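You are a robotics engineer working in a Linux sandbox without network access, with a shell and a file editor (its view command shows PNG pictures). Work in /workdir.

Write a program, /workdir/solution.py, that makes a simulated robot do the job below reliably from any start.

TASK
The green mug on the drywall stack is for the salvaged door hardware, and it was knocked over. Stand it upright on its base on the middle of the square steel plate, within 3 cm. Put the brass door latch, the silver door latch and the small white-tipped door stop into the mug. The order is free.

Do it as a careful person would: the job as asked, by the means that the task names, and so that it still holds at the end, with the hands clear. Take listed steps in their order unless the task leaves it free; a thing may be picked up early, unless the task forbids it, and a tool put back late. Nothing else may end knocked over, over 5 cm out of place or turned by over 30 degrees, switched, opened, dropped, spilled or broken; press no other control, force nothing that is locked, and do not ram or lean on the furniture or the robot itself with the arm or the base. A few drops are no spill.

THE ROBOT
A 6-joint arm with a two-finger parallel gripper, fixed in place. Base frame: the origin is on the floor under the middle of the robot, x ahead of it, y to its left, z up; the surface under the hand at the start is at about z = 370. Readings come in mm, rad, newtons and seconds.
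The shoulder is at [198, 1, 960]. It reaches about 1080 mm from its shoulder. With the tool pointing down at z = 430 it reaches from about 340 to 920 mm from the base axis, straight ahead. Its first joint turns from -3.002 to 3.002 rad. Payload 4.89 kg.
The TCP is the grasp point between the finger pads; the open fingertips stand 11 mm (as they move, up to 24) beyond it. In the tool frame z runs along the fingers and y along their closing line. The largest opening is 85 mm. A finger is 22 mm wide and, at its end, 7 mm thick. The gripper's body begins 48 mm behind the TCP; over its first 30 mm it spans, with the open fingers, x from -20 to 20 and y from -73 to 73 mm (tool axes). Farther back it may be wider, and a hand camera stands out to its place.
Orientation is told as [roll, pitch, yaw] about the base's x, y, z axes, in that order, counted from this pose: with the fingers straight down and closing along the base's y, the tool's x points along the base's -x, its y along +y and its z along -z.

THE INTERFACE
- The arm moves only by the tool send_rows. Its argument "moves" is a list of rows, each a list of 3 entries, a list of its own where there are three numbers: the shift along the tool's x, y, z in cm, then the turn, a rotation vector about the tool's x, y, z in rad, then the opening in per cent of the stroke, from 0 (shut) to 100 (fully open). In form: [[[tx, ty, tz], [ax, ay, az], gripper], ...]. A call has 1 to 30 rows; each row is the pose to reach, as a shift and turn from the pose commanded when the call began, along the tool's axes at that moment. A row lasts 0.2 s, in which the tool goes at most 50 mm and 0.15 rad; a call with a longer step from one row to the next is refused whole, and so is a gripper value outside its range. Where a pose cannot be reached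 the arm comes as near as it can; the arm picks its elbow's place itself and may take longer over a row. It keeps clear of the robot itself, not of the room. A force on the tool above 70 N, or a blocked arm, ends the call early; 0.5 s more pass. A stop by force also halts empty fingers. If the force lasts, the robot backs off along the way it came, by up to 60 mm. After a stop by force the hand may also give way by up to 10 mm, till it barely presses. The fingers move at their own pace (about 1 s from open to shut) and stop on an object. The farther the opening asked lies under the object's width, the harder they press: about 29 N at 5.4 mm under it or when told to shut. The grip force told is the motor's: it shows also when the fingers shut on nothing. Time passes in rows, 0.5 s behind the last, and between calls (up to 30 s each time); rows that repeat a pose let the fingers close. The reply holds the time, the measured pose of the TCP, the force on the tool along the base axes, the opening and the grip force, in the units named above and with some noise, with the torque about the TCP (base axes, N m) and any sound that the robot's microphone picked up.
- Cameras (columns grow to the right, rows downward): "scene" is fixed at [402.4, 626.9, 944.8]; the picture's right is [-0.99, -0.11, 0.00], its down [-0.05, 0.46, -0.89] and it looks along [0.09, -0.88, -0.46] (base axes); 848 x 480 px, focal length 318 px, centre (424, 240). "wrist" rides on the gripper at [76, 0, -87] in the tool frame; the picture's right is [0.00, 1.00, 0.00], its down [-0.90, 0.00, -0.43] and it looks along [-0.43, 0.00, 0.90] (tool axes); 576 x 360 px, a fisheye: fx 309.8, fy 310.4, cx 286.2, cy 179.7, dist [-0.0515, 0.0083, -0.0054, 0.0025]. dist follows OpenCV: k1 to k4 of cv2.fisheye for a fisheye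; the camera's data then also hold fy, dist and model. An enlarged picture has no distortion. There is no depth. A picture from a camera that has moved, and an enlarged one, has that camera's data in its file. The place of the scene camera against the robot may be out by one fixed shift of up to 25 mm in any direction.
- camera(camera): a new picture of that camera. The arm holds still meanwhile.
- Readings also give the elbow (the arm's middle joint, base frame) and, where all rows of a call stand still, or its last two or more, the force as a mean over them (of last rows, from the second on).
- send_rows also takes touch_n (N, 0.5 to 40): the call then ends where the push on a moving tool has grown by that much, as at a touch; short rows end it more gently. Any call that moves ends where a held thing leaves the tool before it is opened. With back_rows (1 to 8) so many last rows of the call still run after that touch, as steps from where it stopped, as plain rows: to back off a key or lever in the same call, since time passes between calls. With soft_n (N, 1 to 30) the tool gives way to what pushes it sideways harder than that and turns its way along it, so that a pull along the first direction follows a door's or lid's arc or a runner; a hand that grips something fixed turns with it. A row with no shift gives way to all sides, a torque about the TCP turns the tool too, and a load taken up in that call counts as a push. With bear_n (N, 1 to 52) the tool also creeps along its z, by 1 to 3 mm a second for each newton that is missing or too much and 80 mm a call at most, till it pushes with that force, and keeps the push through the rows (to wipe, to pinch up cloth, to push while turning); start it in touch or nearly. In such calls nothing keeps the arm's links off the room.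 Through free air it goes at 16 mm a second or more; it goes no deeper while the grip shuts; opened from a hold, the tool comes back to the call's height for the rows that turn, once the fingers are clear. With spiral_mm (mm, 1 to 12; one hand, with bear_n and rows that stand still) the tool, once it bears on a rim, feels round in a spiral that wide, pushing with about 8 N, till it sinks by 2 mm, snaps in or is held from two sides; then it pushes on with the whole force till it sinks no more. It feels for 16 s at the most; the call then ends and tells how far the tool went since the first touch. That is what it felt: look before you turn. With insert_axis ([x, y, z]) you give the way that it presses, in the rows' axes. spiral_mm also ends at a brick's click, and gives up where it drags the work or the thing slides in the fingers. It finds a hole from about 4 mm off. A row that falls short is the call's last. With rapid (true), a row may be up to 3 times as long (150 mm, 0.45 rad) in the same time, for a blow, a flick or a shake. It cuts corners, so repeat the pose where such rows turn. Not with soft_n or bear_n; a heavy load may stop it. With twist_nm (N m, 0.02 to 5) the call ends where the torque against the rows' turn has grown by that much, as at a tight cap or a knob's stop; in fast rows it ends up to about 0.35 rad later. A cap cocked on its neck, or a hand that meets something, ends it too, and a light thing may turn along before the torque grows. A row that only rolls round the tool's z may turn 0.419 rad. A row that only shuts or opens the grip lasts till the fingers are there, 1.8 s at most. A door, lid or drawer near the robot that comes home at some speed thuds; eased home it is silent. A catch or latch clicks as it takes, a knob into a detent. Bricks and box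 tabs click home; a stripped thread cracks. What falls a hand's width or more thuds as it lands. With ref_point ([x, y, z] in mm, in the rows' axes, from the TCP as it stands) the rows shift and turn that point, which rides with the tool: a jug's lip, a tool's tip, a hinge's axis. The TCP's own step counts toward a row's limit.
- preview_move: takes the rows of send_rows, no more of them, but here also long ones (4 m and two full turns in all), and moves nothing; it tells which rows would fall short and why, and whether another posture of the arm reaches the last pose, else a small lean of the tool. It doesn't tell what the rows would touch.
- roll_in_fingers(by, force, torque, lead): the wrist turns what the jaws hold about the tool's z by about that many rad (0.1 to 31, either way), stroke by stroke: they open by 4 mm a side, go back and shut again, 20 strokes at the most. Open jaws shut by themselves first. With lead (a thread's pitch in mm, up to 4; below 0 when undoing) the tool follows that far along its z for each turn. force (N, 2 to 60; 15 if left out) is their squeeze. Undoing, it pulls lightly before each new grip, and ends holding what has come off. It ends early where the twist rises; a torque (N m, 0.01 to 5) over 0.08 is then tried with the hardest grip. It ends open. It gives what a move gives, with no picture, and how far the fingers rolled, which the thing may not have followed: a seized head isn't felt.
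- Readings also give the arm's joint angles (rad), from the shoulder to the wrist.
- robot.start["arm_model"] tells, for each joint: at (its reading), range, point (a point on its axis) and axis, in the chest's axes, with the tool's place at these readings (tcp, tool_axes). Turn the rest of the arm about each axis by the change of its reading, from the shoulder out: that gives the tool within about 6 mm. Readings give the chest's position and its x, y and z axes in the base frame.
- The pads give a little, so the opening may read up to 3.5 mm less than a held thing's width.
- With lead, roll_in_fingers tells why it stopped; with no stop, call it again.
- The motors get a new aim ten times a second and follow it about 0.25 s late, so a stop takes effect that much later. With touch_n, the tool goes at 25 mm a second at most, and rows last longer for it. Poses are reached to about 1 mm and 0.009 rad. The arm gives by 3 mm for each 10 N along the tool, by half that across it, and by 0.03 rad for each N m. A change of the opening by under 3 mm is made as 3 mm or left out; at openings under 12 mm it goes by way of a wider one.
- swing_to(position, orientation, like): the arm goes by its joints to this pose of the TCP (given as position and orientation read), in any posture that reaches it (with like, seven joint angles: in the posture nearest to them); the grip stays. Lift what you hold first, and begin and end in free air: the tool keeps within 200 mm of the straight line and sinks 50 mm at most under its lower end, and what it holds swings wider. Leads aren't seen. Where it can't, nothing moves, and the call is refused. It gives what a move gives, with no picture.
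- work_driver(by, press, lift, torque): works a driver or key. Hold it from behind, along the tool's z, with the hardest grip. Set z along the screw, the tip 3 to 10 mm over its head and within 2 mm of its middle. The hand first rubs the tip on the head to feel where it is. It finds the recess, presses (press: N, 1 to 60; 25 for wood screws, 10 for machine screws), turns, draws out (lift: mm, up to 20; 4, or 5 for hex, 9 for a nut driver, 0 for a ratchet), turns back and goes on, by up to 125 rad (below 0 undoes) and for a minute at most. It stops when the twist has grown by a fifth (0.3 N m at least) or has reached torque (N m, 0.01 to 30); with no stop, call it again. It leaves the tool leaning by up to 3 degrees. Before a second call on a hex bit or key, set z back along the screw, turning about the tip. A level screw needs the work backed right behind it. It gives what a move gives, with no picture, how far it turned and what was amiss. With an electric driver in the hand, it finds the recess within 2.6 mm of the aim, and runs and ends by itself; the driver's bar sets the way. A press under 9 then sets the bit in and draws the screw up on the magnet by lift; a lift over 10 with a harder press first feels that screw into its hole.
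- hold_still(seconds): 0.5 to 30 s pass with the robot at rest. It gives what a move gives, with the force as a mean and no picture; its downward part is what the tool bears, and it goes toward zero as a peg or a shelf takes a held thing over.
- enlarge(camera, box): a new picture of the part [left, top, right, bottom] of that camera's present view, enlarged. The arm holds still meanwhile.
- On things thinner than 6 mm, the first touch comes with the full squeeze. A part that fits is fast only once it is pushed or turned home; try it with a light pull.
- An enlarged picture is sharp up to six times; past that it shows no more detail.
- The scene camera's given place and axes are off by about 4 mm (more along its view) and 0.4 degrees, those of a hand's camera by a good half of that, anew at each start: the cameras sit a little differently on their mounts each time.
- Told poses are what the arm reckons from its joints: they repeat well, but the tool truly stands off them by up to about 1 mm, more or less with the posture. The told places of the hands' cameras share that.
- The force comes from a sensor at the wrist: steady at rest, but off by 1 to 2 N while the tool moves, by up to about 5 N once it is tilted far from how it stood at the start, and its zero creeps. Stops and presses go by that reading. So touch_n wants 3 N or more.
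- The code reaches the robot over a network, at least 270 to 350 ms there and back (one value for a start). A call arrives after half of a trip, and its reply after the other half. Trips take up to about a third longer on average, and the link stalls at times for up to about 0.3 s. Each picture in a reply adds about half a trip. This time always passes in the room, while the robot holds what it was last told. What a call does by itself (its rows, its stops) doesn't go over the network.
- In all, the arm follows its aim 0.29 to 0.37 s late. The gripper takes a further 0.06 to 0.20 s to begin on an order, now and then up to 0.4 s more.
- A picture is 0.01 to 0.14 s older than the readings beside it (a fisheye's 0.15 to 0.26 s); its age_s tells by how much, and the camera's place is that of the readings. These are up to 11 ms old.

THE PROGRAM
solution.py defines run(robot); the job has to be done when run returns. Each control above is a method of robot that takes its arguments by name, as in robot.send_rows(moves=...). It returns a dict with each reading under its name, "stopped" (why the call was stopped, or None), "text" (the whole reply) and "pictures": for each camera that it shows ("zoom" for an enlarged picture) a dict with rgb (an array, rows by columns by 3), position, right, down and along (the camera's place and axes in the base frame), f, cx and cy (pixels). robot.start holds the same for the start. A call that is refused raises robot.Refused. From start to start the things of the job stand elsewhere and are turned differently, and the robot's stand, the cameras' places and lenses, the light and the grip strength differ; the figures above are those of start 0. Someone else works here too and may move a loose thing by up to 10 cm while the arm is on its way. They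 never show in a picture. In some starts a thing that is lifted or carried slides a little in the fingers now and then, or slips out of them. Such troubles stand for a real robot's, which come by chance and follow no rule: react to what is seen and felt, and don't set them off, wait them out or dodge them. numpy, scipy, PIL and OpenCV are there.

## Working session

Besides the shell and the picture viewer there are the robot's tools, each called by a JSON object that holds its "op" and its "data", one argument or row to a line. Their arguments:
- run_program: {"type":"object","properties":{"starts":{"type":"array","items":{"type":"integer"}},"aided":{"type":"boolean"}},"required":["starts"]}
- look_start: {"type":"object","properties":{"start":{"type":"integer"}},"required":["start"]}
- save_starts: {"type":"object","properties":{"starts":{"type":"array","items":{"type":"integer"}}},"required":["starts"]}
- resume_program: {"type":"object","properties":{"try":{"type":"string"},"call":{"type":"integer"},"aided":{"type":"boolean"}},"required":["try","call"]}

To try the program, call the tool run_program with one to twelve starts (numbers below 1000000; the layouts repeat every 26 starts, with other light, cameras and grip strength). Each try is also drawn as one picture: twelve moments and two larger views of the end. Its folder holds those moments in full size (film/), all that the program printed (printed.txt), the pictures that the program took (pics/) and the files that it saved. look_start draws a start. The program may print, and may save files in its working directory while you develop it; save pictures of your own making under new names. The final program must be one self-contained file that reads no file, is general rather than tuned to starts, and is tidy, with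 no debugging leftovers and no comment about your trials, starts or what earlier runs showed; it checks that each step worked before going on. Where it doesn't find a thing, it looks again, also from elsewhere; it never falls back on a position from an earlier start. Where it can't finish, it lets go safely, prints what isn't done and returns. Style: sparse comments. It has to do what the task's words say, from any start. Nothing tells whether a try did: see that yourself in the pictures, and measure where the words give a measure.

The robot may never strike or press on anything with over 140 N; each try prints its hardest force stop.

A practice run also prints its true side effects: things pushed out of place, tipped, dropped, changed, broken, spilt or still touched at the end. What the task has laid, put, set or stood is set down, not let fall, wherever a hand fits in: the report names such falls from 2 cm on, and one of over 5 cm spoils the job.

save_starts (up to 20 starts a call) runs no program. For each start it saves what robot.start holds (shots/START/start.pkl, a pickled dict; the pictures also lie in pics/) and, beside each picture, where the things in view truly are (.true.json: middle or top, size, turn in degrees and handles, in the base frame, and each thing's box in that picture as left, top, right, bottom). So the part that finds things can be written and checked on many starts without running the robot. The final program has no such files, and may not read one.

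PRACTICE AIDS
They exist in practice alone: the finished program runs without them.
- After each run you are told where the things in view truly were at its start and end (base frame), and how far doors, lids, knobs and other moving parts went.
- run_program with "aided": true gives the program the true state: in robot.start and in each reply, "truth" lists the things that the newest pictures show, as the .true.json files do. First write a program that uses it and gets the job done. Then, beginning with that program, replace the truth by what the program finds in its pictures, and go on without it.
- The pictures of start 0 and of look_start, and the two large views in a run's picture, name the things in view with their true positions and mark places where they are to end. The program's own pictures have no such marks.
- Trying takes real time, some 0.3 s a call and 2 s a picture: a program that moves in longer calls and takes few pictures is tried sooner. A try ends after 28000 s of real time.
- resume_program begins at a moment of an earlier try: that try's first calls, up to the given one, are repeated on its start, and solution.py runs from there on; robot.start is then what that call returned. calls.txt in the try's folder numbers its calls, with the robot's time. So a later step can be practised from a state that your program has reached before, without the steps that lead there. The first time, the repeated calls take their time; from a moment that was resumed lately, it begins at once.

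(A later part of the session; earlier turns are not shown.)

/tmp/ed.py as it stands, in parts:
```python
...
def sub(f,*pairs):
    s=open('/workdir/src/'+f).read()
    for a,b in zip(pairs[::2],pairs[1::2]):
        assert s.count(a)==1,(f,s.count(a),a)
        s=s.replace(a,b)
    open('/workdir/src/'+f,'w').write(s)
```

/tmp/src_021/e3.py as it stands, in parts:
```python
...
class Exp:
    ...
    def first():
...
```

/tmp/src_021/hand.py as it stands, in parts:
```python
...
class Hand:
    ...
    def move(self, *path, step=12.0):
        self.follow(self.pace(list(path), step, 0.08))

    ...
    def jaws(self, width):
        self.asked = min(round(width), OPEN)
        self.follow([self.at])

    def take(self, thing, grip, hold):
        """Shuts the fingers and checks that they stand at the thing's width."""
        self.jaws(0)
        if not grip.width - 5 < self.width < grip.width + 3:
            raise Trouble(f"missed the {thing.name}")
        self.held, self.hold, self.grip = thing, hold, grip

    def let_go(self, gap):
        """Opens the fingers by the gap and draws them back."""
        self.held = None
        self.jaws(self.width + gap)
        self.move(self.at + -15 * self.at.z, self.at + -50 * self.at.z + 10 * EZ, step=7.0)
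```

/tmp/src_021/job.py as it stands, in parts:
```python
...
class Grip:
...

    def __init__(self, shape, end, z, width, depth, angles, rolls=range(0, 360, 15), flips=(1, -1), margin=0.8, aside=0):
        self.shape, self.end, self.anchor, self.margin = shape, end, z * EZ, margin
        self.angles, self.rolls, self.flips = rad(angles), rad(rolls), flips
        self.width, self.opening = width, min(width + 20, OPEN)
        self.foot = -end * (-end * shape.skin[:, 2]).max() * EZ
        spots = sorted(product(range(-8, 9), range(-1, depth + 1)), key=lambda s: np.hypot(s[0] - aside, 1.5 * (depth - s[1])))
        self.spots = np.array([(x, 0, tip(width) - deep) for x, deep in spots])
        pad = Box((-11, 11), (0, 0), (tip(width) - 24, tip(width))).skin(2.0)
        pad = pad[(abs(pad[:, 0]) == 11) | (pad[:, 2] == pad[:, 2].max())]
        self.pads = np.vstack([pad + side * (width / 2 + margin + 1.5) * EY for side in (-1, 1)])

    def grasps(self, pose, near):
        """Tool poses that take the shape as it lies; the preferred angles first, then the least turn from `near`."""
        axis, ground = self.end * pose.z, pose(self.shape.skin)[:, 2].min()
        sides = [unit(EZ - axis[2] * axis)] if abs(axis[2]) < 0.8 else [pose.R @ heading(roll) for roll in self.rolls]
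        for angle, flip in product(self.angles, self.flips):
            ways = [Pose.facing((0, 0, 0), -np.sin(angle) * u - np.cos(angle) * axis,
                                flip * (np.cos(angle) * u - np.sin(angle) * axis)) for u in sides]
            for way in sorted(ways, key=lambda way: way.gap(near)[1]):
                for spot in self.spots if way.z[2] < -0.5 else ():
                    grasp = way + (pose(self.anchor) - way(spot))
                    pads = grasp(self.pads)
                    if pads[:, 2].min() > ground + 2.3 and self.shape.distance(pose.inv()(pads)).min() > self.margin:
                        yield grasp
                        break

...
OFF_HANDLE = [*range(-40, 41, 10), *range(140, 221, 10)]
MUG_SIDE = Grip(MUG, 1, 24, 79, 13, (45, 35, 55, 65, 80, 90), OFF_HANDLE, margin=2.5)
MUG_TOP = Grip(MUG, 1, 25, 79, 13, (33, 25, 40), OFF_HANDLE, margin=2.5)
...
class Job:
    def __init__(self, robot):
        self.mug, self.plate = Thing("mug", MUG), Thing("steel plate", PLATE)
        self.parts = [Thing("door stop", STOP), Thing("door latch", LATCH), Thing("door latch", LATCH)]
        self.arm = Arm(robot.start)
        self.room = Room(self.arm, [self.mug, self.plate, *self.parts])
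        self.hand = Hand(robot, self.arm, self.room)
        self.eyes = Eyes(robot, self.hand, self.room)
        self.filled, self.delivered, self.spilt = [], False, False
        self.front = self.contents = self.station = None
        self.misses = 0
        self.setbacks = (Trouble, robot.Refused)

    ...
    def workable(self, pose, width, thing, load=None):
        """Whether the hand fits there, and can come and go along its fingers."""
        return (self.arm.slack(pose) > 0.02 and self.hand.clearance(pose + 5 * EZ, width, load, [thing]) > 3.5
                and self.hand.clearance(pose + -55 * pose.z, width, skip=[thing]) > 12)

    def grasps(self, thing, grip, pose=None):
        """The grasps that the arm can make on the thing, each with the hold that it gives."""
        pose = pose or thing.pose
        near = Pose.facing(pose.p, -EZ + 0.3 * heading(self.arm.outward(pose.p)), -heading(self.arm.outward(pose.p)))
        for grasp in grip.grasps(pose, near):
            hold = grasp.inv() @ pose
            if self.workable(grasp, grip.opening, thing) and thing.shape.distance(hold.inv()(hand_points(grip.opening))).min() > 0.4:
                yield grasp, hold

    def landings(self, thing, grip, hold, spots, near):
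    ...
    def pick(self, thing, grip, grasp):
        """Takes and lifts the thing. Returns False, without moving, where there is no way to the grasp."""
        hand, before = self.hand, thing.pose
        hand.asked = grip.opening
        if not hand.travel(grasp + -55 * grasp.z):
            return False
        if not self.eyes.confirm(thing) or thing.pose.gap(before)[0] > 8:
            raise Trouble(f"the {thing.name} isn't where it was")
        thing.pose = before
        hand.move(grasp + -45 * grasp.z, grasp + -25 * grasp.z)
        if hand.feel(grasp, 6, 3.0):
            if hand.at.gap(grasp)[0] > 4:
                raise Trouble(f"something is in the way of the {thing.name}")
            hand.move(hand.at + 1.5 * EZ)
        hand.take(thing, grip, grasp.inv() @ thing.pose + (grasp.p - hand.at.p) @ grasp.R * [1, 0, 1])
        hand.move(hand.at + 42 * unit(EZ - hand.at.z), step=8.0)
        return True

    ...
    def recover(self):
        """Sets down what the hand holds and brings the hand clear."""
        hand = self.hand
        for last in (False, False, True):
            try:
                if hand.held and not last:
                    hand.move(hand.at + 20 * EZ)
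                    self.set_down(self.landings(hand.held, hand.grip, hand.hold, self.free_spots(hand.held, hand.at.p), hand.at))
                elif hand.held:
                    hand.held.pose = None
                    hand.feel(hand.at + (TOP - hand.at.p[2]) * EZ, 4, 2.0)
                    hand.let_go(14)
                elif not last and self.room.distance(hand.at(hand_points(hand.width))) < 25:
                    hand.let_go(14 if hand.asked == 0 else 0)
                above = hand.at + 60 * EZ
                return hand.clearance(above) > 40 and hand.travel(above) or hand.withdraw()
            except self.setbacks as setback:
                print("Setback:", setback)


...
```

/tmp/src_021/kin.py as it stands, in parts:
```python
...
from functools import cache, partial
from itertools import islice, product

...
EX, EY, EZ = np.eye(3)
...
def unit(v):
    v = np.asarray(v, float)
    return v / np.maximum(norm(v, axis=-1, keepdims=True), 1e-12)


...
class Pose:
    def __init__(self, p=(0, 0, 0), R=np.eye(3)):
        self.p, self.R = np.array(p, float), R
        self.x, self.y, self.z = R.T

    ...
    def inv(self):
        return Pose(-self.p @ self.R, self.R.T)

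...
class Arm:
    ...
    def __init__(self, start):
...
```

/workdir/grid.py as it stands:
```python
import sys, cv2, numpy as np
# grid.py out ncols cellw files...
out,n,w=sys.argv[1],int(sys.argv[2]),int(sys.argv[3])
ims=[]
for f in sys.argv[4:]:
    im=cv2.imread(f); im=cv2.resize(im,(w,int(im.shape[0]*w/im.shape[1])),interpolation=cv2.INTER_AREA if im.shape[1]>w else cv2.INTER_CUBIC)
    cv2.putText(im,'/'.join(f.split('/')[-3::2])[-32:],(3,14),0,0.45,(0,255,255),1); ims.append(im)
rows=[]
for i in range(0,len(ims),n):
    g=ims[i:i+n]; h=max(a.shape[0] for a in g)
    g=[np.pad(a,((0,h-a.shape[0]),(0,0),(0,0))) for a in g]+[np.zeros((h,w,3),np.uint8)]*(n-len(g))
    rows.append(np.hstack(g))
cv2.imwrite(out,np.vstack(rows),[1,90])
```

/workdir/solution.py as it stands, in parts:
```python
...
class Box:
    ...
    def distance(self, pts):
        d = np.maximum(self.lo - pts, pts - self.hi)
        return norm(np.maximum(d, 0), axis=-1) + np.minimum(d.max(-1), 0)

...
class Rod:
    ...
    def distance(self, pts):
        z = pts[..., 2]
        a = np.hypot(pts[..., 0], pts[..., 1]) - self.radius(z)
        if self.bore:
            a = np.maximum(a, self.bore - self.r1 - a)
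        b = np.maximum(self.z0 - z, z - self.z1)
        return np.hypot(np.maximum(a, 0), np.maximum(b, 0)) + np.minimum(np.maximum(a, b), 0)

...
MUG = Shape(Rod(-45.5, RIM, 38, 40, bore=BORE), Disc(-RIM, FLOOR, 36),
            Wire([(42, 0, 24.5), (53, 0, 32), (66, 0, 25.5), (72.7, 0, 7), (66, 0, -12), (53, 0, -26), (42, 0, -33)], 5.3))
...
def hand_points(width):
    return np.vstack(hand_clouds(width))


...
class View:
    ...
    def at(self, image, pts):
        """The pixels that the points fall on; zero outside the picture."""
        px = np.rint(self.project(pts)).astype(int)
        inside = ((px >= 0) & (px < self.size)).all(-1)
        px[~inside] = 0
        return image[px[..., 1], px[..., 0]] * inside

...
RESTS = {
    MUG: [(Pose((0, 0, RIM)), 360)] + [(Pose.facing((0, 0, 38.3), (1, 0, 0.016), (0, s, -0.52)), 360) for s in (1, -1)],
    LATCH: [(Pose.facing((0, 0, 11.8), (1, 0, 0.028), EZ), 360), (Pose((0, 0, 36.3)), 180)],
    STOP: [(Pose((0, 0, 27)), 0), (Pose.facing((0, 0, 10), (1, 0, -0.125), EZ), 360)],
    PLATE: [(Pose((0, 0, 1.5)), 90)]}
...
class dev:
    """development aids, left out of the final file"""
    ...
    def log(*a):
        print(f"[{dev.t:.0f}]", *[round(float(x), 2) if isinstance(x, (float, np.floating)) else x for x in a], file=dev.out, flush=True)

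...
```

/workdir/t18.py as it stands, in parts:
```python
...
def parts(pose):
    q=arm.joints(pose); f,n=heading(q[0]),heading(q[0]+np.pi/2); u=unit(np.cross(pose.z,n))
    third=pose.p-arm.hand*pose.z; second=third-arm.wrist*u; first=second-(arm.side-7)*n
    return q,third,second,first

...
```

View /workdir/pics/g.jpg

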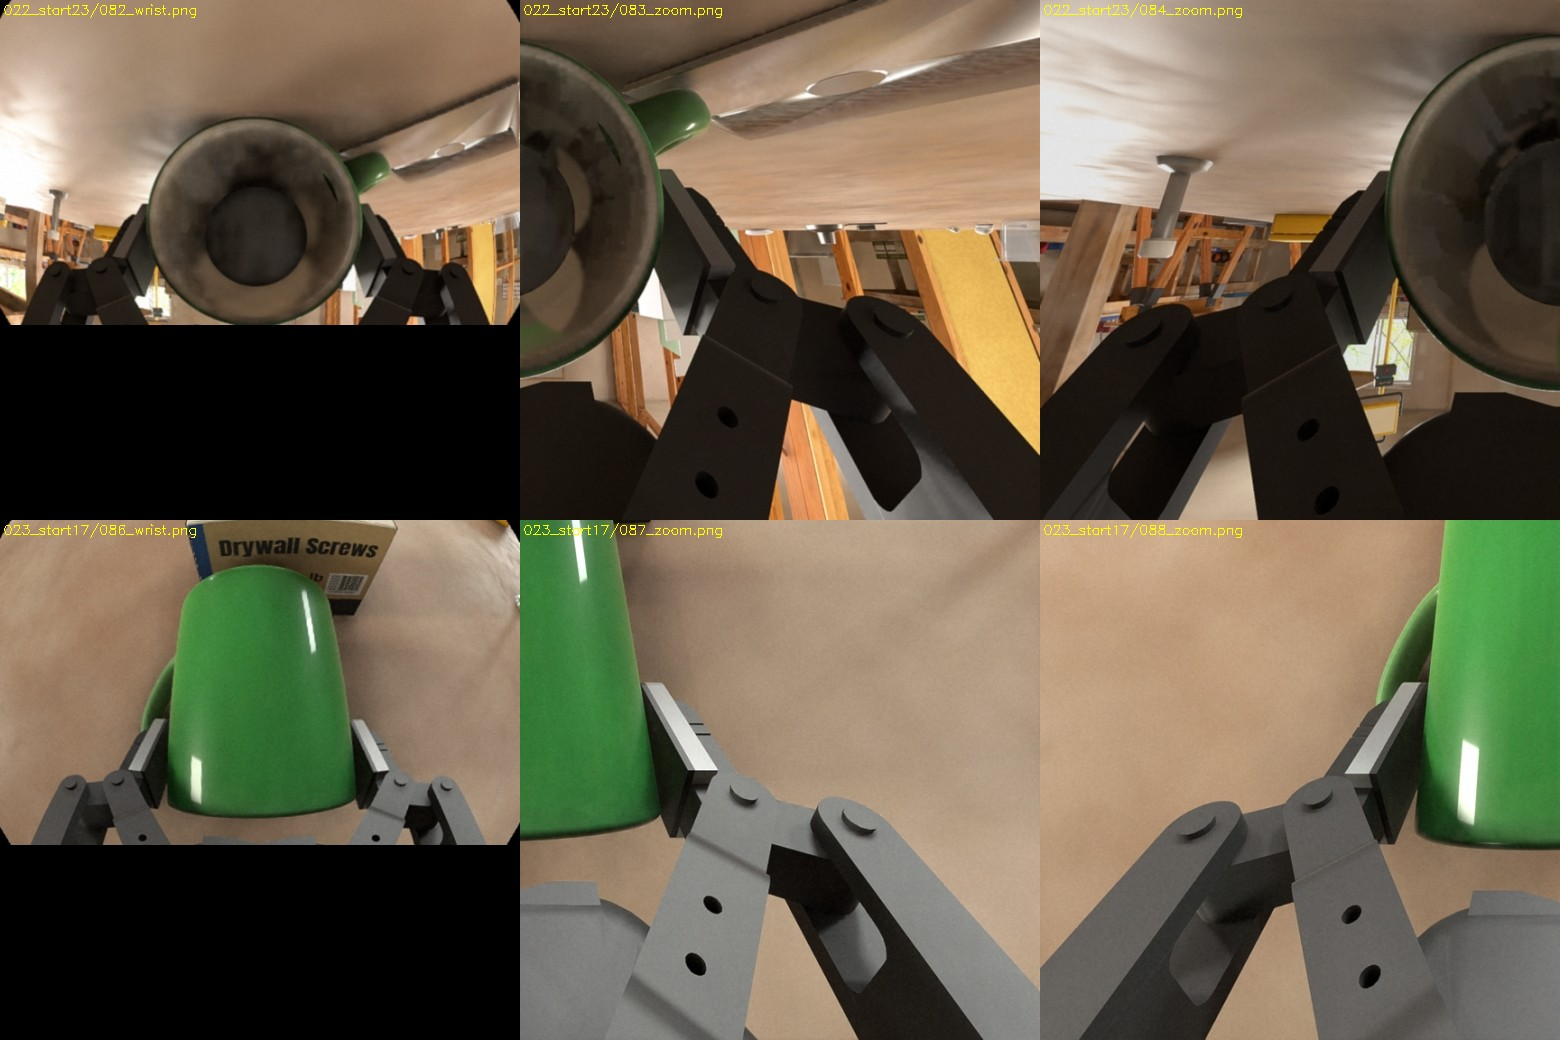

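```bash
cd /workdir; cat > /tmp/e.py <<'E'
from ed import sub
sub('job.py',
'''    def __init__(self, shape, end, z, width, depth, angles, rolls=range(0, 360, 15), flips=(1, -1), margin=0.8, aside=0):
        self.shape, self.end, self.anchor, self.margin = shape, end, z * EZ, margin
''','''    def __init__(self, shape, end, z, width, depth, angles, rolls=range(0, 360, 15), flips=(1, -1),
                 margin=0.8, aside=0, bank=0):
        self.shape, self.end, self.anchor, self.margin, self.bank = shape, end, z * EZ, margin, bank
''',
'''[unit(EZ - axis[2] * axis)] if''','''[unit(EZ - axis[2] * axis - self.bank * pose.x)] if''',
'''(45, 35, 55, 65, 80, 90), OFF_HANDLE, margin=2.5)''','''(45, 35, 55, 65, 80, 90), OFF_HANDLE, margin=2.5, bank=0.27)''',
'''        self.misses = 0
        self.setbacks''','''        self.misses = self.fumbles = 0
        self.setbacks''',
'''        """The grasps that the arm can make on the thing, each with the hold that it gives."""
''','''        """The grasps that the arm can make, each with the hold that it gives; after a fumble, others come first."""
''',
'''        for grasp in grip.grasps(pose, near):
            hold = grasp.inv() @ pose
            if self.workable(grasp, grip.opening, thing) and thing.shape.distance(hold.inv()(hand_points(grip.opening))).min() > 0.4:
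                yield grasp, hold
''','''        usable = ((grasp, grasp.inv() @ pose) for grasp in grip.grasps(pose, near)
                  if self.workable(grasp, grip.opening, thing)
                  and thing.shape.distance((pose.inv() @ grasp)(hand_points(grip.opening))).min() > 0.4)
        passed = list(islice(usable, self.fumbles % 5))
        return chain(usable, passed)
''',
'''        thing.pose = before
        hand.move(''','''        thing.pose = before
        self.fumbles += 1
        hand.move(''',
'''        hand.move(hand.at + 42 * unit(EZ - hand.at.z), step=8.0)
''','''        self.fumbles = 0
        hand.move(hand.at + 42 * unit(EZ - hand.at.z), step=8.0)
''',
'''                elif not last and self.room.distance(hand.at(hand_points(hand.width))) < 25:
                    hand.let_go(14 if hand.asked == 0 else 0)
''','''                elif not last and (hand.asked < hand.width - 2 or self.room.distance(hand.at(hand_points(hand.width))) < 25):
                    hand.let_go(14 if hand.asked == 0 else 0)
''')
sub('kin.py','from itertools import islice, product','from itertools import chain, islice, product')
sub('hand.py','''        self.jaws(0)
''','''        self.jaws(0)
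        dev.log("take", thing.name, self.width)  #dev
''')
E
python3 /tmp/e.py && ./build.sh; (timeout 550 python3 mock.py $(seq 0 12) > /tmp/m1.txt 2>&1 &) ; timeout 550 python3 mock.py $(seq 13 25) > /tmp/m2.txt 2>&1; sleep 4; cat /tmp/m1.txt /tmp/m2.txt | grep -v ^cpu | cut -c1-110; python3 - <<'E'
from solution import *
import solution as S
np.set_printoptions(precision=1,suppress=True)
pose=RESTS[MUG][1][0]+np.array([600,0,370.])
for bank in (0,0.27):
    MUG_SIDE.bank=bank
    for g in islice(MUG_SIDE.grasps(pose,Pose()),0,6,2):
        h=g.inv()@pose; pts=hand_points(85); loc=h.inv()(pts)
        print(bank,h(24*EZ),'handle',MUG.parts[2].distance(loc).min().round(1),'shut',MUG.parts[2].distance(h.inv()(hand_points(79))).min().round(1),'body',MUG.parts[0].distance(loc).min().round(1),'table',(g(pts)[:,2].min()-370).round(1))
E
```

```text
1368 solution.py
0: mug45- stop0+ [0 h7] atch42+ [180 h5] atch55+ [70 h6] mug33+ off 0 sim 229 real 3
1: mug45+ stop10- [0 h9] atch35+ [180 h-1] atch55+ [70 h6] mug33+ off 0 sim 233 real 4
2: mug45- stop10- [0 h9] atch35+ [180 h-1] atch55+ [70 h6] mug33+ off 0 sim 225 real 3
3: mug45- stop10- [0 h9] atch90+ atch42+ [180 h5] atch55+ [70 h6] mug33+ off 0 sim 269 real 4
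4: mug45+ stop0+ [0 h7] atch35+ [180 h-1] atch55+ [70 h6] mug33+ off 0 sim 245 real 3
5: mug45+ stop0+ [0 h7] atch42+ [180 h5] atch90+ atch65+ [70 h6] mug33+ off 0 sim 256 real 3
6: mug45- stop0+ [0 h7] atch35+ [180 h-1] atch55+ [70 h6] mug33+ off 0 sim 225 real 3
7: mug45- stop10- [0 h9] atch35+ [180 h-1] atch55+ [70 h6] mug33+ off 0 sim 239 real 3
8: mug45+ stop0+ [0 h7] atch35+ [180 h-1] atch55+ [70 h6] mug33+ off 0 sim 233 real 3
9: mug55- stop0+ [0 h7] atch35+ [180 h-1] atch55+ [70 h6] mug33+ off 0 sim 234 real 3
10: mug45+ stop0+ [0 h7] atch35+ [180 h-1] atch55+ [70 h6] mug33+ off 0 sim 225 real 3
11: mug45+ stop0+ [0 h7] atch90+ atch35+ [180 h-1] atch55+ [70 h6] mug33+ off 0 sim 262 real 5
12: mug45+ stop0+ [0 h7] atch90+ atch42+ [180 h5] atch55+ [70 h6] mug33+ off 0 sim 255 real 3
13: mug45+ stop0+ [0 h7] atch35+ [180 h-1] atch55+ [70 h6] mug33+ off 0 sim 237 real 3
14: mug45+ stop0+ [0 h7] atch42+ [180 h5] atch55+ [70 h6] mug33+ off 0 sim 229 real 3
15: mug45+ stop30+ stop0+ [0 h7] atch70+ atch35+ [180 h-1] atch55+ [70 h6] mug33+ off 0 sim 291 real 4
16: mug45+ stop0+ [0 h7] atch35+ [180 h-1] atch55+ [70 h6] mug33+ off 0 sim 243 real 3
17: mug45- stop0+ [0 h7] atch42+ [180 h5] atch55+ [70 h6] mug33+ off 0 sim 240 real 4
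18: mug45+ stop0+ [0 h7] atch35+ [180 h-1] atch55+ [70 h6] mug33+ off 0 sim 241 real 3
19: mug45- stop0+ [0 h7] atch35+ [180 h-1] atch55+ [70 h6] mug33+ off 0 sim 218 real 3
20: mug45+ stop0+ [0 h7] atch35+ [180 h-1] atch55+ [70 h6] mug33+ off 0 sim 233 real 3
21: mug45- stop0+ [0 h7] atch35+ [180 h-1] atch55+ [70 h6] mug33+ off 0 sim 224 real 3
22: mug45+ stop0+ [0 h7] atch90+ atch35+ [180 h-1] atch55+ [70 h6] mug33+ off 0 sim 256 real 3
23: mug45- stop0+ [0 h7] atch42+ [180 h5] atch55+ [70 h6] mug33+ off 0 sim 231 real 3
24: mug45+ stop0+ [0 h7] atch42+ [180 h5] atch55+ [70 h6] mug33+ off 0 sim 228 real 3
25: mug45- stop0+ [0 h7] atch42+ [180 h5] atch55+ [70 h6] mug33+ off 0 sim 219 real 3
0 [-2.   0.   0.5] handle 2.5 shut 0.2 body 2.7 table 24.8
0 [0.  0.  0.5] handle 2.0 shut 0.8 body 2.6 table 23.5
0 [-3.   0.   1.5] handle 3.4 shut 0.2 body 2.8 table 26.2
0.27 [ 0.  -0.   0.5] handle 9.9 shut 6.9 body 2.7 table 13.3
0.27 [-0.  -0.   0.5] handle 10.3 shut 8.1 body 2.6 table 13.4
0.27 [-0.  -0.   0.5] handle 10.2 shut 6.8 body 2.8 table 13.6
```

{"op": "run_program", "data": {
  "starts": [26,27,28,29,30,31,32,33,34,40,43,49],
  "aided": true
}}

```text
start 26: the program ran to its end; ended at 410 s after 203 calls; force stops 0; side effects: none; picture: runs/024_start26/film.png
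truly, at the start (base frame, mm): mug middle [550.0, -355.0, 401.0], turned 43.0 degrees; square steel cover middle [732.0, -98.0, 371.0], turned -67.0 degrees; door stop middle [444.0, -560.0, 397.0], turned -167.0 degrees; door latch middle [633.0, -183.0, 382.0], turned -160.0 degrees; door latch middle [234.0, -571.0, 382.0], turned 104.0 degrees
truly, at the end (base frame, mm): mug middle [720.0, -83.0, 420.0], turned 130.0 degrees; square steel cover middle [732.0, -98.0, 371.0], turned -67.0 degrees; door stop middle [735.0, -77.0, 407.0], turned 147.0 degrees; door latch middle [731.0, -106.0, 418.0], turned 81.0 degrees; door latch middle [723.0, -89.0, 436.0], turned -38.0 degrees; drywall screw box middle [595.0, -454.0, 412.0], turned 45.0 degrees
truly, parts that move: bit case lid turns from 0 (shut) to 120 (open) degrees: -0 at the start, -0 to -0 on the way, -0 at the end
sim 408 real 765

start 27: the program ran to its end; ended at 400 s after 211 calls; force stops 0; side effects: none; picture: runs/024_start27/film.png
truly, at the start (base frame, mm): mug middle [748.0, -249.0, 401.0], turned 88.0 degrees; square steel cover middle [1003.0, -108.0, 371.0], turned 86.0 degrees; door stop middle [627.0, -682.0, 397.0], turned 44.0 degrees; door latch middle [421.0, 16.0, 382.0], turned 107.0 degrees; door latch middle [647.0, -349.0, 382.0], turned -134.0 degrees
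truly, at the end (base frame, mm): mug middle [991.0, -95.0, 420.0], turned 128.0 degrees; square steel cover middle [1003.0, -108.0, 371.0], turned 86.0 degrees; door stop middle [1004.0, -89.0, 407.0], turned 109.0 degrees; door latch middle [1003.0, -117.0, 418.0], turned 88.0 degrees; door latch middle [991.0, -102.0, 435.0], turned -34.0 degrees; drywall screw box middle [850.0, -287.0, 412.0], turned 90.0 degrees; drywall screw middle [1166.0, -137.0, 373.0], turned 34.0 degrees; carton flap middle [1354.0, -2.0, 583.0], turned to 0.0 degrees (shut 88.0, open 0.0)
truly, parts that move: carton flap turns from 88 (shut) to 0 (open) degrees: 0 at the start, 0 to 0 on the way, 0 at the end; bit case lid turns from 0 (shut) to 120 (open) degrees: -0 at the start, -0 to -0 on the way, -0 at the end; carton side flap turns from 0 (shut) to 170 (open) degrees: 8 at the start, 8 to 8 on the way, 8 at the end
sim 398 real 745

start 28: the program ran to its end; ended at 509 s after 265 calls; force stops 0; side effects: none; picture: runs/024_start28/film.png
truly, at the start (base frame, mm): mug middle [668.0, -461.0, 401.0], turned 43.0 degrees; square steel cover middle [875.0, -451.0, 371.0], turned 45.0 degrees; door stop middle [580.0, -742.0, 397.0], turned 25.0 degrees; door latch middle [534.0, -222.0, 382.0], turned -44.0 degrees; door latch middle [444.0, -376.0, 382.0], turned 150.0 degrees
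truly, at the end (base frame, mm): mug middle [890.0, -439.0, 420.0], turned 39.0 degrees; square steel cover middle [875.0, -451.0, 371.0], turned 45.0 degrees; door stop middle [885.0, -432.0, 407.0], turned 95.0 degrees; door latch middle [869.0, -441.0, 436.0], turned -49.0 degrees; door latch middle [871.0, -460.0, 418.0], turned 59.0 degrees; drywall screw box middle [713.0, -560.0, 412.0], turned 45.0 degrees; drywall screw middle [1045.0, -674.0, 373.0], turned -11.0 degrees
truly, parts that move: bit case lid turns from 0 (shut) to 120 (open) degrees: -0 at the start, -0 to -0 on the way, -0 at the end
Setback: the door latch isn't where it was
sim 507 real 909

start 29: the program ran to its end; ended at 493 s after 260 calls; force stops 0; side effects: none; picture: runs/024_start29/film.png
truly, at the start (base frame, mm): mug middle [703.0, -508.0, 401.0], turned 43.0 degrees; square steel cover middle [861.0, -148.0, 371.0], turned -173.0 degrees; door stop middle [565.0, -728.0, 397.0], turned -74.0 degrees; door latch middle [595.0, -258.0, 382.0], turned 166.0 degrees; door latch middle [353.0, -670.0, 382.0], turned 133.0 degrees
truly, at the end (base frame, mm): mug middle [868.0, -131.0, 420.0], turned 70.0 degrees; square steel cover middle [861.0, -149.0, 371.0], turned -173.0 degrees; door stop middle [861.0, -129.0, 407.0], turned 12.0 degrees; door latch middle [863.0, -158.0, 418.0], turned 93.0 degrees; door latch middle [852.0, -143.0, 436.0], turned -12.0 degrees
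truly, parts that move: bit case lid turns from 0 (shut) to 120 (open) degrees: -0 at the start, -0 to -0 on the way, -0 at the end
Setback: the door latch isn't where it was
sim 491 real 886

start 30: the program ran to its end; ended at 429 s after 212 calls; force stops 0; side effects: none; picture: runs/024_start30/film.png
truly, at the start (base frame, mm): mug middle [748.0, -407.0, 401.0], turned 88.0 degrees; square steel cover middle [987.0, -152.0, 371.0], turned 38.0 degrees; door stop middle [541.0, -724.0, 397.0], turned -100.0 degrees; door latch middle [640.0, -155.0, 382.0], turned 160.0 degrees; door latch middle [471.0, -475.0, 382.0], turned -125.0 degrees
truly, at the end (base frame, mm): mug middle [975.0, -139.0, 420.0], turned 129.0 degrees; square steel cover middle [987.0, -152.0, 371.0], turned 38.0 degrees; door stop middle [990.0, -133.0, 407.0], turned -150.0 degrees; door latch middle [975.0, -145.0, 436.0], turned -42.0 degrees; door latch middle [985.0, -160.0, 418.0], turned 83.0 degrees; drywall screw box middle [850.0, -445.0, 412.0], turned 90.0 degrees; drywall screw middle [1166.0, -337.0, 373.0], turned 34.0 degrees; carton flap middle [1354.0, -202.0, 583.0], turned to 0.0 degrees (shut 88.0, open 0.0)
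truly, parts that move: carton flap turns from 88 (shut) to 0 (open) degrees: 0 at the start, 0 to 0 on the way, 0 at the end; carton side flap turns from 0 (shut) to 170 (open) degrees: 8 at the start, 8 to 8 on the way, 8 at the end
sim 427 real 789

start 31: the program ran to its end; ended at 531 s after 278 calls; force stops 0; side effects: none; picture: runs/024_start31/film.png
truly, at the start (base frame, mm): mug middle [655.0, -389.0, 401.0], turned 43.0 degrees; square steel cover middle [688.0, -257.0, 371.0], turned -178.0 degrees; door stop middle [383.0, -447.0, 397.0], turned -25.0 degrees; door latch middle [827.0, 63.0, 382.0], turned 51.0 degrees; door latch middle [463.0, -400.0, 382.0], turned 104.0 degrees
truly, at the end (base frame, mm): mug middle [702.0, -246.0, 420.0], turned 40.0 degrees; square steel cover middle [688.0, -257.0, 371.0], turned -178.0 degrees; door stop middle [697.0, -239.0, 407.0], turned -90.0 degrees; door latch middle [682.0, -248.0, 436.0], turned -39.0 degrees; door latch middle [684.0, -267.0, 418.0], turned 66.0 degrees; drywall screw box middle [700.0, -488.0, 412.0], turned 45.0 degrees
Setback: the door latch isn't where it was
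sim 529 real 962

start 32: the program ran to its end; ended at 414 s after 211 calls; force stops 0; side effects: none; picture: runs/024_start32/film.png
truly, at the start (base frame, mm): mug middle [629.0, -363.0, 401.0], turned 43.0 degrees; square steel cover middle [827.0, -337.0, 371.0], turned 175.0 degrees; door stop middle [392.0, -387.0, 397.0], turned -180.0 degrees; door latch middle [762.0, -65.0, 382.0], turned -34.0 degrees; door latch middle [511.0, -468.0, 382.0], turned -160.0 degrees
truly, at the end (base frame, mm): mug middle [842.0, -328.0, 420.0], turned 30.0 degrees; square steel cover middle [827.0, -337.0, 371.0], turned 175.0 degrees; door stop middle [834.0, -319.0, 407.0], turned 106.0 degrees; door latch middle [823.0, -346.0, 418.0], turned 66.0 degrees; door latch middle [819.0, -327.0, 436.0], turned -46.0 degrees; drywall screw box middle [674.0, -462.0, 412.0], turned 45.0 degrees
sim 412 real 753

start 33: the program ran to its end; ended at 512 s after 268 calls; force stops 0; side effects: none; picture: runs/024_start33/film.png
truly, at the start (base frame, mm): mug middle [678.0, 590.0, 401.0], turned 133.0 degrees; square steel cover middle [529.0, 829.0, 371.0], turned 113.0 degrees; door stop middle [841.0, 477.0, 397.0], turned -12.0 degrees; door latch middle [395.0, 356.0, 382.0], turned 113.0 degrees; door latch middle [544.0, 368.0, 382.0], turned -129.0 degrees
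truly, at the end (base frame, mm): mug middle [519.0, 843.0, 420.0], turned 122.0 degrees; square steel cover middle [529.0, 829.0, 371.0], turned 113.0 degrees; door stop middle [511.0, 839.0, 407.0], turned 79.0 degrees; door latch middle [535.0, 822.0, 418.0], turned 140.0 degrees; door latch middle [516.0, 822.0, 436.0], turned 24.0 degrees; drywall screw middle [709.0, 869.0, 373.0], turned 79.0 degrees; drywall screw box middle [776.0, 635.0, 412.0], turned 135.0 degrees; carton flap middle [747.0, 1097.0, 583.0], turned to 0.0 degrees (shut 88.0, open 0.0)
truly, parts that move: bit case lid turns from 0 (shut) to 120 (open) degrees: -0 at the start, -0 to -0 on the way, -0 at the end; carton flap turns from 88 (shut) to 0 (open) degrees: 0 at the start, 0 to 0 on the way, 0 at the end; carton side flap turns from 0 (shut) to 170 (open) degrees: 8 at the start, 8 to 8 on the way, 8 at the end
Setback: the door latch slipped out of the fingers
sim 510 real 909

start 34: the program ran to its end; ended at 394 s after 212 calls; force stops 0; side effects: none; picture: runs/024_start34/film.png
truly, at the start (base frame, mm): mug middle [748.0, -182.0, 401.0], turned 88.0 degrees; square steel cover middle [1013.0, 1.0, 371.0], turned 87.0 degrees; door stop middle [684.0, -478.0, 397.0], turned -60.0 degrees; door latch middle [463.0, 251.0, 382.0], turned -67.0 degrees; door latch middle [441.0, -405.0, 382.0], turned -109.0 degrees
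truly, at the end (base frame, mm): mug middle [999.0, 14.0, 420.0], turned 139.0 degrees; square steel cover middle [1013.0, 1.0, 371.0], turned 87.0 degrees; door stop middle [1010.0, 22.0, 407.0], turned -102.0 degrees; door latch middle [1014.0, -7.0, 418.0], turned 94.0 degrees; door latch middle [1000.0, 6.0, 435.0], turned -29.0 degrees; drywall screw box middle [850.0, -220.0, 412.0], turned 90.0 degrees; drywall screw middle [1166.0, 63.0, 373.0], turned 34.0 degrees; carton flap middle [1354.0, 198.0, 583.0], turned to 0.0 degrees (shut 88.0, open 0.0)
truly, parts that move: bit case lid turns from 0 (shut) to 120 (open) degrees: -0 at the start, -0 to -0 on the way, -0 at the end; carton flap turns from 88 (shut) to 0 (open) degrees: 0 at the start, 0 to 0 on the way, 0 at the end
sim 392 real 721

start 40: the program ran to its end; ended at 525 s after 291 calls; force stops 0; side effects: none; picture: runs/024_start40/film.png
truly, at the start (base frame, mm): mug middle [714.0, -449.0, 401.0], turned 43.0 degrees; square steel cover middle [700.0, -344.0, 371.0], turned 42.0 degrees; door stop middle [636.0, -555.0, 397.0], turned 25.0 degrees; door latch middle [728.0, -193.0, 382.0], turned -107.0 degrees; door latch middle [477.0, -393.0, 382.0], turned 163.0 degrees
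truly, at the end (base frame, mm): mug middle [714.0, -333.0, 420.0], turned 39.0 degrees; square steel cover middle [700.0, -344.0, 371.0], turned 42.0 degrees; door stop middle [709.0, -326.0, 407.0], turned 94.0 degrees; door latch middle [690.0, -335.0, 436.0], turned -50.0 degrees; door latch middle [698.0, -352.0, 418.0], turned 68.0 degrees; drywall screw box middle [759.0, -547.0, 412.0], turned 45.0 degrees
truly, parts that move: bit case lid turns from 0 (shut) to 120 (open) degrees: -0 at the start, -0 to -0 on the way, -0 at the end
Setback: the door stop slipped out of the fingers
sim 523 real 965

start 43: the program ran to its end; ended at 2022 s after 1089 calls; force stops 0; side effects: none; picture: runs/024_start43/film.png
truly, at the start (base frame, mm): mug middle [573.0, -485.0, 401.0], turned 43.0 degrees; square steel cover middle [910.0, -267.0, 371.0], turned 157.0 degrees; door stop middle [404.0, -798.0, 397.0], turned 144.0 degrees; door latch middle [649.0, -184.0, 382.0], turned 134.0 degrees; door latch middle [176.0, -572.0, 382.0], turned -79.0 degrees
truly, at the end (base frame, mm): mug middle [916.0, -251.0, 420.0], turned 70.0 degrees; square steel cover middle [910.0, -267.0, 371.0], turned 157.0 degrees; door stop middle [914.0, -248.0, 407.0], turned -119.0 degrees; door latch middle [900.0, -260.0, 435.0], turned -51.0 degrees; door latch middle [910.0, -276.0, 418.0], turned 87.0 degrees
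truly, parts that move: bit case lid turns from 0 (shut) to 120 (open) degrees: -0 at the start, -0 to -0 on the way, -0 at the end
Setback: the door stop slipped out of the fingers
Setback: the door stop isn't where it was
Setback: the door stop slipped out of the fingers
Setback: the door stop slipped out of the fingers
Setback: the door stop slipped out of the fingers
Setback: can't get a useful hold on the door stop
Setback: the door stop slipped out of the fingers
Setback: the door stop slipped out of the fingers
Setback: found no room for the door latch in the mug
Setback: the door latch slipped out of the fingers
sim 2020 real 3787

start 49: the program ran to its end; ended at 495 s after 260 calls; force stops 0; side effects: none; picture: runs/024_start49/film.png
truly, at the start (base frame, mm): mug middle [578.0, -381.0, 401.0], turned 44.0 degrees; square steel cover middle [631.0, -298.0, 371.0], turned -174.0 degrees; door stop middle [474.0, -620.0, 397.0], turned 6.0 degrees; door latch middle [676.0, -173.0, 382.0], turned -112.0 degrees; door latch middle [344.0, -502.0, 382.0], turned -49.0 degrees
truly, at the end (base frame, mm): mug middle [641.0, -285.0, 420.0], turned 44.0 degrees; square steel cover middle [631.0, -298.0, 371.0], turned -174.0 degrees; door stop middle [638.0, -279.0, 407.0], turned -49.0 degrees; door latch middle [623.0, -286.0, 437.0], turned -54.0 degrees; door latch middle [624.0, -304.0, 418.0], turned 57.0 degrees; drywall screw box middle [622.0, -481.0, 412.0], turned 45.0 degrees
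truly, parts that move: bit case lid turns from 0 (shut) to 120 (open) degrees: -0 at the start, -0 to -0 on the way, -0 at the end
Setback: the door latch isn't where it was
sim 493 real 888
```

```bash
cd /workdir
cp -r src /tmp/src_024; cp solution.py /tmp/sol_024.py; grep -v "fit[0-9]* \(mug\|steel\)\|rows {'touch\|inside changed 0.0" runs/024_start43/log.txt | sed -e "s/stopped in row [0-9]*: //; s/the commanded pose is//; s/'steel plate', \[[^]]*\]//; s/door //g" | grep -v "survey" | cut -c1-150 | awk 'NR>6' | grep -v "fit[0-9]* latch  " | head -120
```

```text
[151]   fit7 stop  0.47 [ 406.8 -798.5  397. ] z 0/0 err [ 2.8 -0.5  0. ] yaw 144.0 tilt 0
[182] take mug 77
[190]   hold: seen-assumed [0. 0. 0.] 0.0 true-assumed [-0.2 -0.7 -0.4] assumed tilt 0
[218]   fit14 stop  0.55 [ 407.  -798.6  397. ] z 0/0 err [ 3.  -0.6  0. ] yaw 144.0 tilt 0
[223]   fit15 stop  0.47 [ 406.7 -798.5  397. ] z 0/0 err [ 2.7 -0.5  0. ] yaw 144.0 tilt 0
[231] take stop 14
[237]   rows {} off [-113.8 -260.   -52.4] 0.6 the held thing left the tool;  [ 0.7 -0.9  0.3] w 0.0
[237] Setback: the stop slipped out of the fingers
[283]   fit18 stop  0.51 [440.6 -33.4 380. ] z -44/97 
[363]   fit24 stop  0.05 [466.4 -10.8 380. ] z -44/97 
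[368]   fit25 stop  0.02 [459.8 -22.1 380. ] z -46/97 
[368] Setback: the stop isn't where it was
[444]   fit29 stop  0.27 [ 451.5 -600.5  380. ] z 7/97 err [ 2.5 -1.5  0. ] yaw 91.0 tilt 96
[465]   fit32 stop  0.36 [ 451.  -599.8  380. ] z 7/97 err [ 2.  -0.8  0. ] yaw 91.0 tilt 96
[465] regrasp stop
[472]   fit33 stop  0.49 [ 449.7 -598.3  380. ] z 7/97 err [0.7 0.7 0. ] yaw 91.0 tilt 96
[480] take stop 9
[486]   fit34 stop HELD 0.0 [ 384.  -516.4  420.1] z -0/97 err [1.  0.6 0.1] yaw 83.0 tilt 96
[486]   hold: seen-assumed [0. 0. 0.] 0.0 true-assumed [ 1.  -0.6  0.2] assumed tilt 97
[503]   fit35 stop  0.34 [ 384.1 -516.3  380. ] z -1/97 err [ 2.1 -0.3  0. ] yaw 83.0 tilt 96
[503] regrasp stop
[511]   fit36 stop  0.38 [ 386.  -518.8  380. ] z -1/97 err [ 4.  -2.8  0. ] yaw 83.0 tilt 96
[519] take stop 14
[526]   rows {} off [12.6 -0.9 -4.4] 0.35 the held thing left the tool;  [ 2.3 -1.3 -0.1] w 0.0
[526] Setback: the stop slipped out of the fingers
[606]   fit40 stop  0.31 [ 412.3 -520.7  380. ] z -30/97 err [1.3 1.3 0. ] yaw 54.0 tilt 96
[628]   fit43 stop  0.38 [ 412.8 -521.6  380. ] z -30/97 err [1.8 0.4 0. ] yaw 54.0 tilt 96
[628] regrasp stop
[634]   fit44 stop  0.42 [ 412.6 -521.4  380. ] z -30/97 err [1.6 0.6 0. ] yaw 54.0 tilt 96
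[643] take stop 13
[645]   rows {} off [-0.5  1.2 -3.3] 0.0 the held thing left the tool;   [-0.9  0.   0. ] w 0.0
[645] Setback: the stop slipped out of the fingers
[716]   fit47 stop  0.23 [545.   69.7 380. ] z -44/97 
[769]   fit50 stop  0.33 [ 417.9 -523.3  380. ] z -32/97 err [ 1.9 -0.3  0. ] yaw 52.0 tilt 96
[814]   fit53 stop  0.37 [ 418.1 -523.1  380. ] z -32/97 err [ 2.1 -0.1  0. ] yaw 52.0 tilt 96
[814] regrasp stop
[821]   fit54 stop  0.35 [ 418.5 -523.9  380. ] z -32/97 err [ 2.5 -0.9  0. ] yaw 52.0 tilt 96
[829] take stop 14
[832]   rows {} off [-0.1  0.1 -0.2] 0.0 the held thing left the tool;   [-1.4  0.   0.4] w 0.0
[832] Setback: the stop slipped out of the fingers
[907]   fit58 stop  0.35 [ 429.9 -552.7  380. ] z -18/97 err [0.9 0.3 0. ] yaw -106.0 tilt 96
[928]   fit61 stop  0.4 [ 430.4 -553.2  380. ] z -18/97 err [ 1.4 -0.2  0. ] yaw -106.0 tilt 96
[928] regrasp stop
[934]   fit62 stop  0.53 [ 429.1 -552.2  380. ] z -17/97 err [0.1 0.8 0. ] yaw -106.0 tilt 96
[943] take stop 8
[948]   fit63 stop HELD 0.0 [ 384.3 -515.3  419.8] z -20/97 err [ 2.3 -0.3  0.8] yaw -108.0 tilt 96
[948]   hold: seen-assumed [0. 0. 0.] 0.0 true-assumed [ 2.2 -0.5  1.1] assumed tilt 97
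[965]   fit64 stop  0.37 [ 383.5 -516.9  380. ] z -20/97 err [1.5 0.1 0. ] yaw -108.0 tilt 96
[965] regrasp stop
[972]   fit65 stop  0.47 [ 382.9 -516.5  380. ] z -19/97 err [0.9 0.5 0. ] yaw -108.0 tilt 96
[980] take stop 13
[985]   fit66 stop HELD 0.0 [ 384.1 -515.6  420.2] z -20/97 err [ 2.1 -0.6  0.2] yaw -109.0 tilt 96
[985]   hold: seen-assumed [0. 0. 0.] 0.0 true-assumed [ 2.  -0.2  0.8] assumed tilt 97
[1002]   fit67 stop  0.41 [ 383.9 -516.   380. ] z -21/97 err [ 1.9 -0.   0. ] yaw -109.0 tilt 96
[1002] regrasp stop
[1008]   fit68 stop  0.47 [ 383.5 -515.4  380. ] z -21/97 err [1.5 0.6 0. ] yaw -109.0 tilt 96
[1017] take stop 13
[1022]   fit69 stop HELD 0.0 [ 384.1 -515.9  420.1] z -20/97 err [ 2.1 -0.9  0.1] yaw -109.0 tilt 96
[1022]   hold: seen-assumed [0. 0. 0.] 0.0 true-assumed [2.2 0.1 0.8] assumed tilt 97
[1038]   fit70 stop  0.4 [ 383.8 -515.9  380. ] z -21/97 err [1.8 0.1 0. ] yaw -109.0 tilt 96
[1038] regrasp stop
[1045]   fit71 stop  0.47 [ 383.  -515.4  380. ] z -20/97 err [1.  0.6 0. ] yaw -109.0 tilt 96
[1054] take stop 13
[1058]   fit72 stop HELD 0.0 [ 383.9 -516.   420.1] z -20/97 err [1.9 0.  1.1] yaw -108.0 tilt 95
[1058]   hold: seen-assumed [0. 0. 0.] 0.0 true-assumed [ 1.4 -0.7  1.6] assumed tilt 97
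[1075]   fit73 stop  0.42 [ 383.6 -516.9  380. ] z -20/97 err [1.6 0.1 0. ] yaw -108.0 tilt 96
[1075] Setback: can't get a useful hold on the stop
[1146]   fit77 stop  0.31 [ 383.6 -517.9  380. ] z -20/97 err [ 1.6 -0.9  0. ] yaw -108.0 tilt 96
[1168]   fit80 stop  0.39 [ 383.6 -516.8  380. ] z -20/97 err [1.6 0.2 0. ] yaw -108.0 tilt 96
[1168] regrasp stop
[1176]   fit81 stop  0.37 [ 382.5 -520.3  380. ] z -19/97 err [ 0.5 -3.3  0. ] yaw -108.0 tilt 96
[1185] take stop 13
[1187]   rows {} off [-0.9  0.6 -1.1] 0.0 the held thing left the tool;   [-1.4 -0.2  0.1] w 0.0
[1187] Setback: the stop slipped out of the fingers
[1187] withdraw 26.89 118.54 [ -33.3 -115.3   80. ]
[1272]   fit85 stop  0.38 [ 384.6 -522.4  380. ] z -17/97 err [0.6 0.6 0. ] yaw -105.0 tilt 96
[1295]   fit88 stop  0.32 [ 386.  -523.6  380. ] z -17/97 err [ 2.  -0.6  0. ] yaw -105.0 tilt 96
[1295] regrasp stop
[1303]   fit89 stop  0.36 [ 384.9 -526.8  380. ] z -17/97 err [ 0.9 -3.8  0. ] yaw -105.0 tilt 96
[1312] take stop 13
[1320]   rows {} off [ 2.9 -0.1 -1.3] 0.07 the held thing left the tool;  [ 2.  -1.3 -1.2] w 0.0
[1320] Setback: the stop slipped out of the fingers
[1399]   fit93 stop  0.53 [ 372.6 -511.5  397. ] z 0/0 err [ 2.6 -1.5  0. ] yaw -76.0 tilt 0
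[1412] withdraw 62.6 94.37 [ 57.3 -17.8   0. ]
[1462]   fit97 stop  0.5 [ 372.6 -511.1  397. ] z 0/0 err [ 2.6 -1.1  0. ] yaw -76.0 tilt 0
[1467]   fit98 stop  0.51 [ 371.9 -510.5  397. ] z 0/0 err [ 1.9 -0.5  0. ] yaw -76.0 tilt 0
[1476] take stop 13
[1506] azimuth 0.0 height 6.41 planned 7.0 tool [ 0.  0. -1.]
[1516] inside changed 0.2 0.14 0.12 [('stop', [566.0, -343.0, 404.0], 0)]
[1541] take latch 22
[1564]   fit104 latch HELD 0.41 [ 549.7 -369.4  521.2] z 54/169 err [ 0.7 -2.4  0.2] yaw 50.0 tilt 80
[1564]   hold: seen-assumed [-4.1  3.2  1.3] 3.67 true-assumed [-2.6  1.2  0.8] assumed tilt 166
[1582] azimuth 180.0 height 6.38 planned 6.5 tool [-0.2 -0.3 -0.9]
[1592] inside changed 0.58 0.29 0.17 [('stop', [566.0, -345.0, 404.0], 0), ('latch', [545.0, -371.0, 415.0], 73)]
[1597] regrasp latch
[1616] take latch 22
[1623]   fit108 latch HELD 0.0 [ 647.5 -144.3  421.8] z 70/89 err [-0.5 -0.3 -0.2] yaw 70.0 tilt 1
[1623]   hold: seen-assumed [0. 0. 0.] 0.0 true-assumed [-0.4 -0.4 -0.2] assumed tilt 89
[1640] withdraw 65.79 105.0 [ 26.4 -53.9   0. ]
[1659] take latch 14
[1662] no track 70.0
[1680]   fit112 latch HELD 0.32 [ 569.  -364.2  515.6] z 166/6 err [ 0.   0.8 -3.4] yaw -22.0 tilt 92
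[1680]   hold: seen-assumed [ 1.1 -0.4  2.8] 6.31 true-assumed [-1.6  0.3  0.7] assumed tilt 0
[1680] no track 75.0
[1680] no track -75.0
[1680] no track 45.0
[1704]   fit114 latch HELD 0.21 [ 571.  -361.5  522.2] z 7/8 err [-2.  -3.5 -0.8] yaw 8.0 tilt 101
[1704]   hold: seen-assumed [-4.3  3.5  1.9] 7.63 true-assumed [-3.8  0.3 -0.7] assumed tilt 0
[1712] azimuth -45.0 height 90.78 planned 6.0 tool [-0.8 -0.1 -0.6]
[1714] no track 100.0
[1714] no track -100.0
[1730]   fit116 latch HELD 0.55 [ 528.9 -361.4  515.1] z -171/1 err [ 1.9  0.6 -1.9] yaw -171.0 tilt 91
[1730]   hold: seen-assumed [ 4.  0. -0.] 1.29 true-assumed [ 3.7 -0.4 -2.7] assumed tilt 0
[1738] azimuth 130.0 height 74.87 planned 6.0 tool [ 0.8  0.  -0.6]
[1752]   fit118 latch HELD 0.42 [ 562.3 -385.   517.4] z 100/4 err [ 2.3 -1.  -1.6] yaw 102.0 tilt 93
[1752]   hold: seen-assumed [-0.9  1.8  4.4] 4.02 true-assumed [-1.3 -0.2  2.2] assumed tilt 0
[1761] azimuth -130.0 height 74.66 planned 11.79 tool [ 0.2 -0.7 -0.7]
[1776]   fit120 latch HELD 0.64 [ 538.4 -380.1  518.6] z 127/0 err [-0.6 -0.1 -1.4] yaw 56.0 tilt 89
[1776]   hold: seen-assumed [ 1.8  0.4 -2.8] 0.07 true-assumed [ 0.5  0.  -3.4] assumed tilt 0
[1784] azimuth 180.0 height 76.32 planned 6.0 tool [ 0.4  0.6 -0.7]
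```

```bash
cd /workdir; R=runs/024_start43; awk -F'[][]' '$2>1784' $R/log.txt | grep "azimuth\|Setback\|no track\|regrasp\|hold:\|take\|survey\|withdraw" | cut -c1-210; grep "fit1[01][0-9] mug\|fit9[0-9] mug" $R/log.txt | tail -3 | cut -c1-120; python3 grid.py pics/g.jpg 4 400 $R/fit018.jpg $R/fit047.jpg $R/fit112.jpg $R/fit114.jpg
```

```text
[1787] Setback: found no room for the door latch in the mug
[1850] survey [('mug', [555.0, -360.0, 418.0]), ('steel plate', [910.0, -265.0, 372.0]), ('door stop', None), ('door latch', None), ('door latch', [460.0, -389.0, 382.0])] filled 2
[1872] take mug 79
[1878]   hold: seen-assumed [0. 0. 0.] 0.0 true-assumed [ 1.6 -1.9 -1.2] assumed tilt 0
[1919] take door latch 14
[1933]   hold: seen-assumed [-0.7  0.5  6.9] 4.08 true-assumed [-1.8 -0.2  3.7] assumed tilt 0
[1951] azimuth 70.0 height 19.21 planned 6.0 tool [ 0.6 -0.4 -0.7]
[1987] take mug 79
[1994]   hold: seen-assumed [0. 0. 0.] 0.0 true-assumed [ 1.2 -1.8 -0.8] assumed tilt 0
[1724]   fit115 mug  0.63 [ 554.1 -360.1  417.5] z 0/0 err [1.8 1.  0.5] yaw 38.0 tilt 0
[1745]   fit117 mug  0.66 [ 554.2 -360.3  417.5] z 0/0 err [1.7 0.9 0.5] yaw 38.0 tilt 0
[1769]   fit119 mug  0.64 [ 554.3 -360.2  417.5] z 0/0 err [2.  0.9 0.5] yaw 38.0 tilt 0
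```

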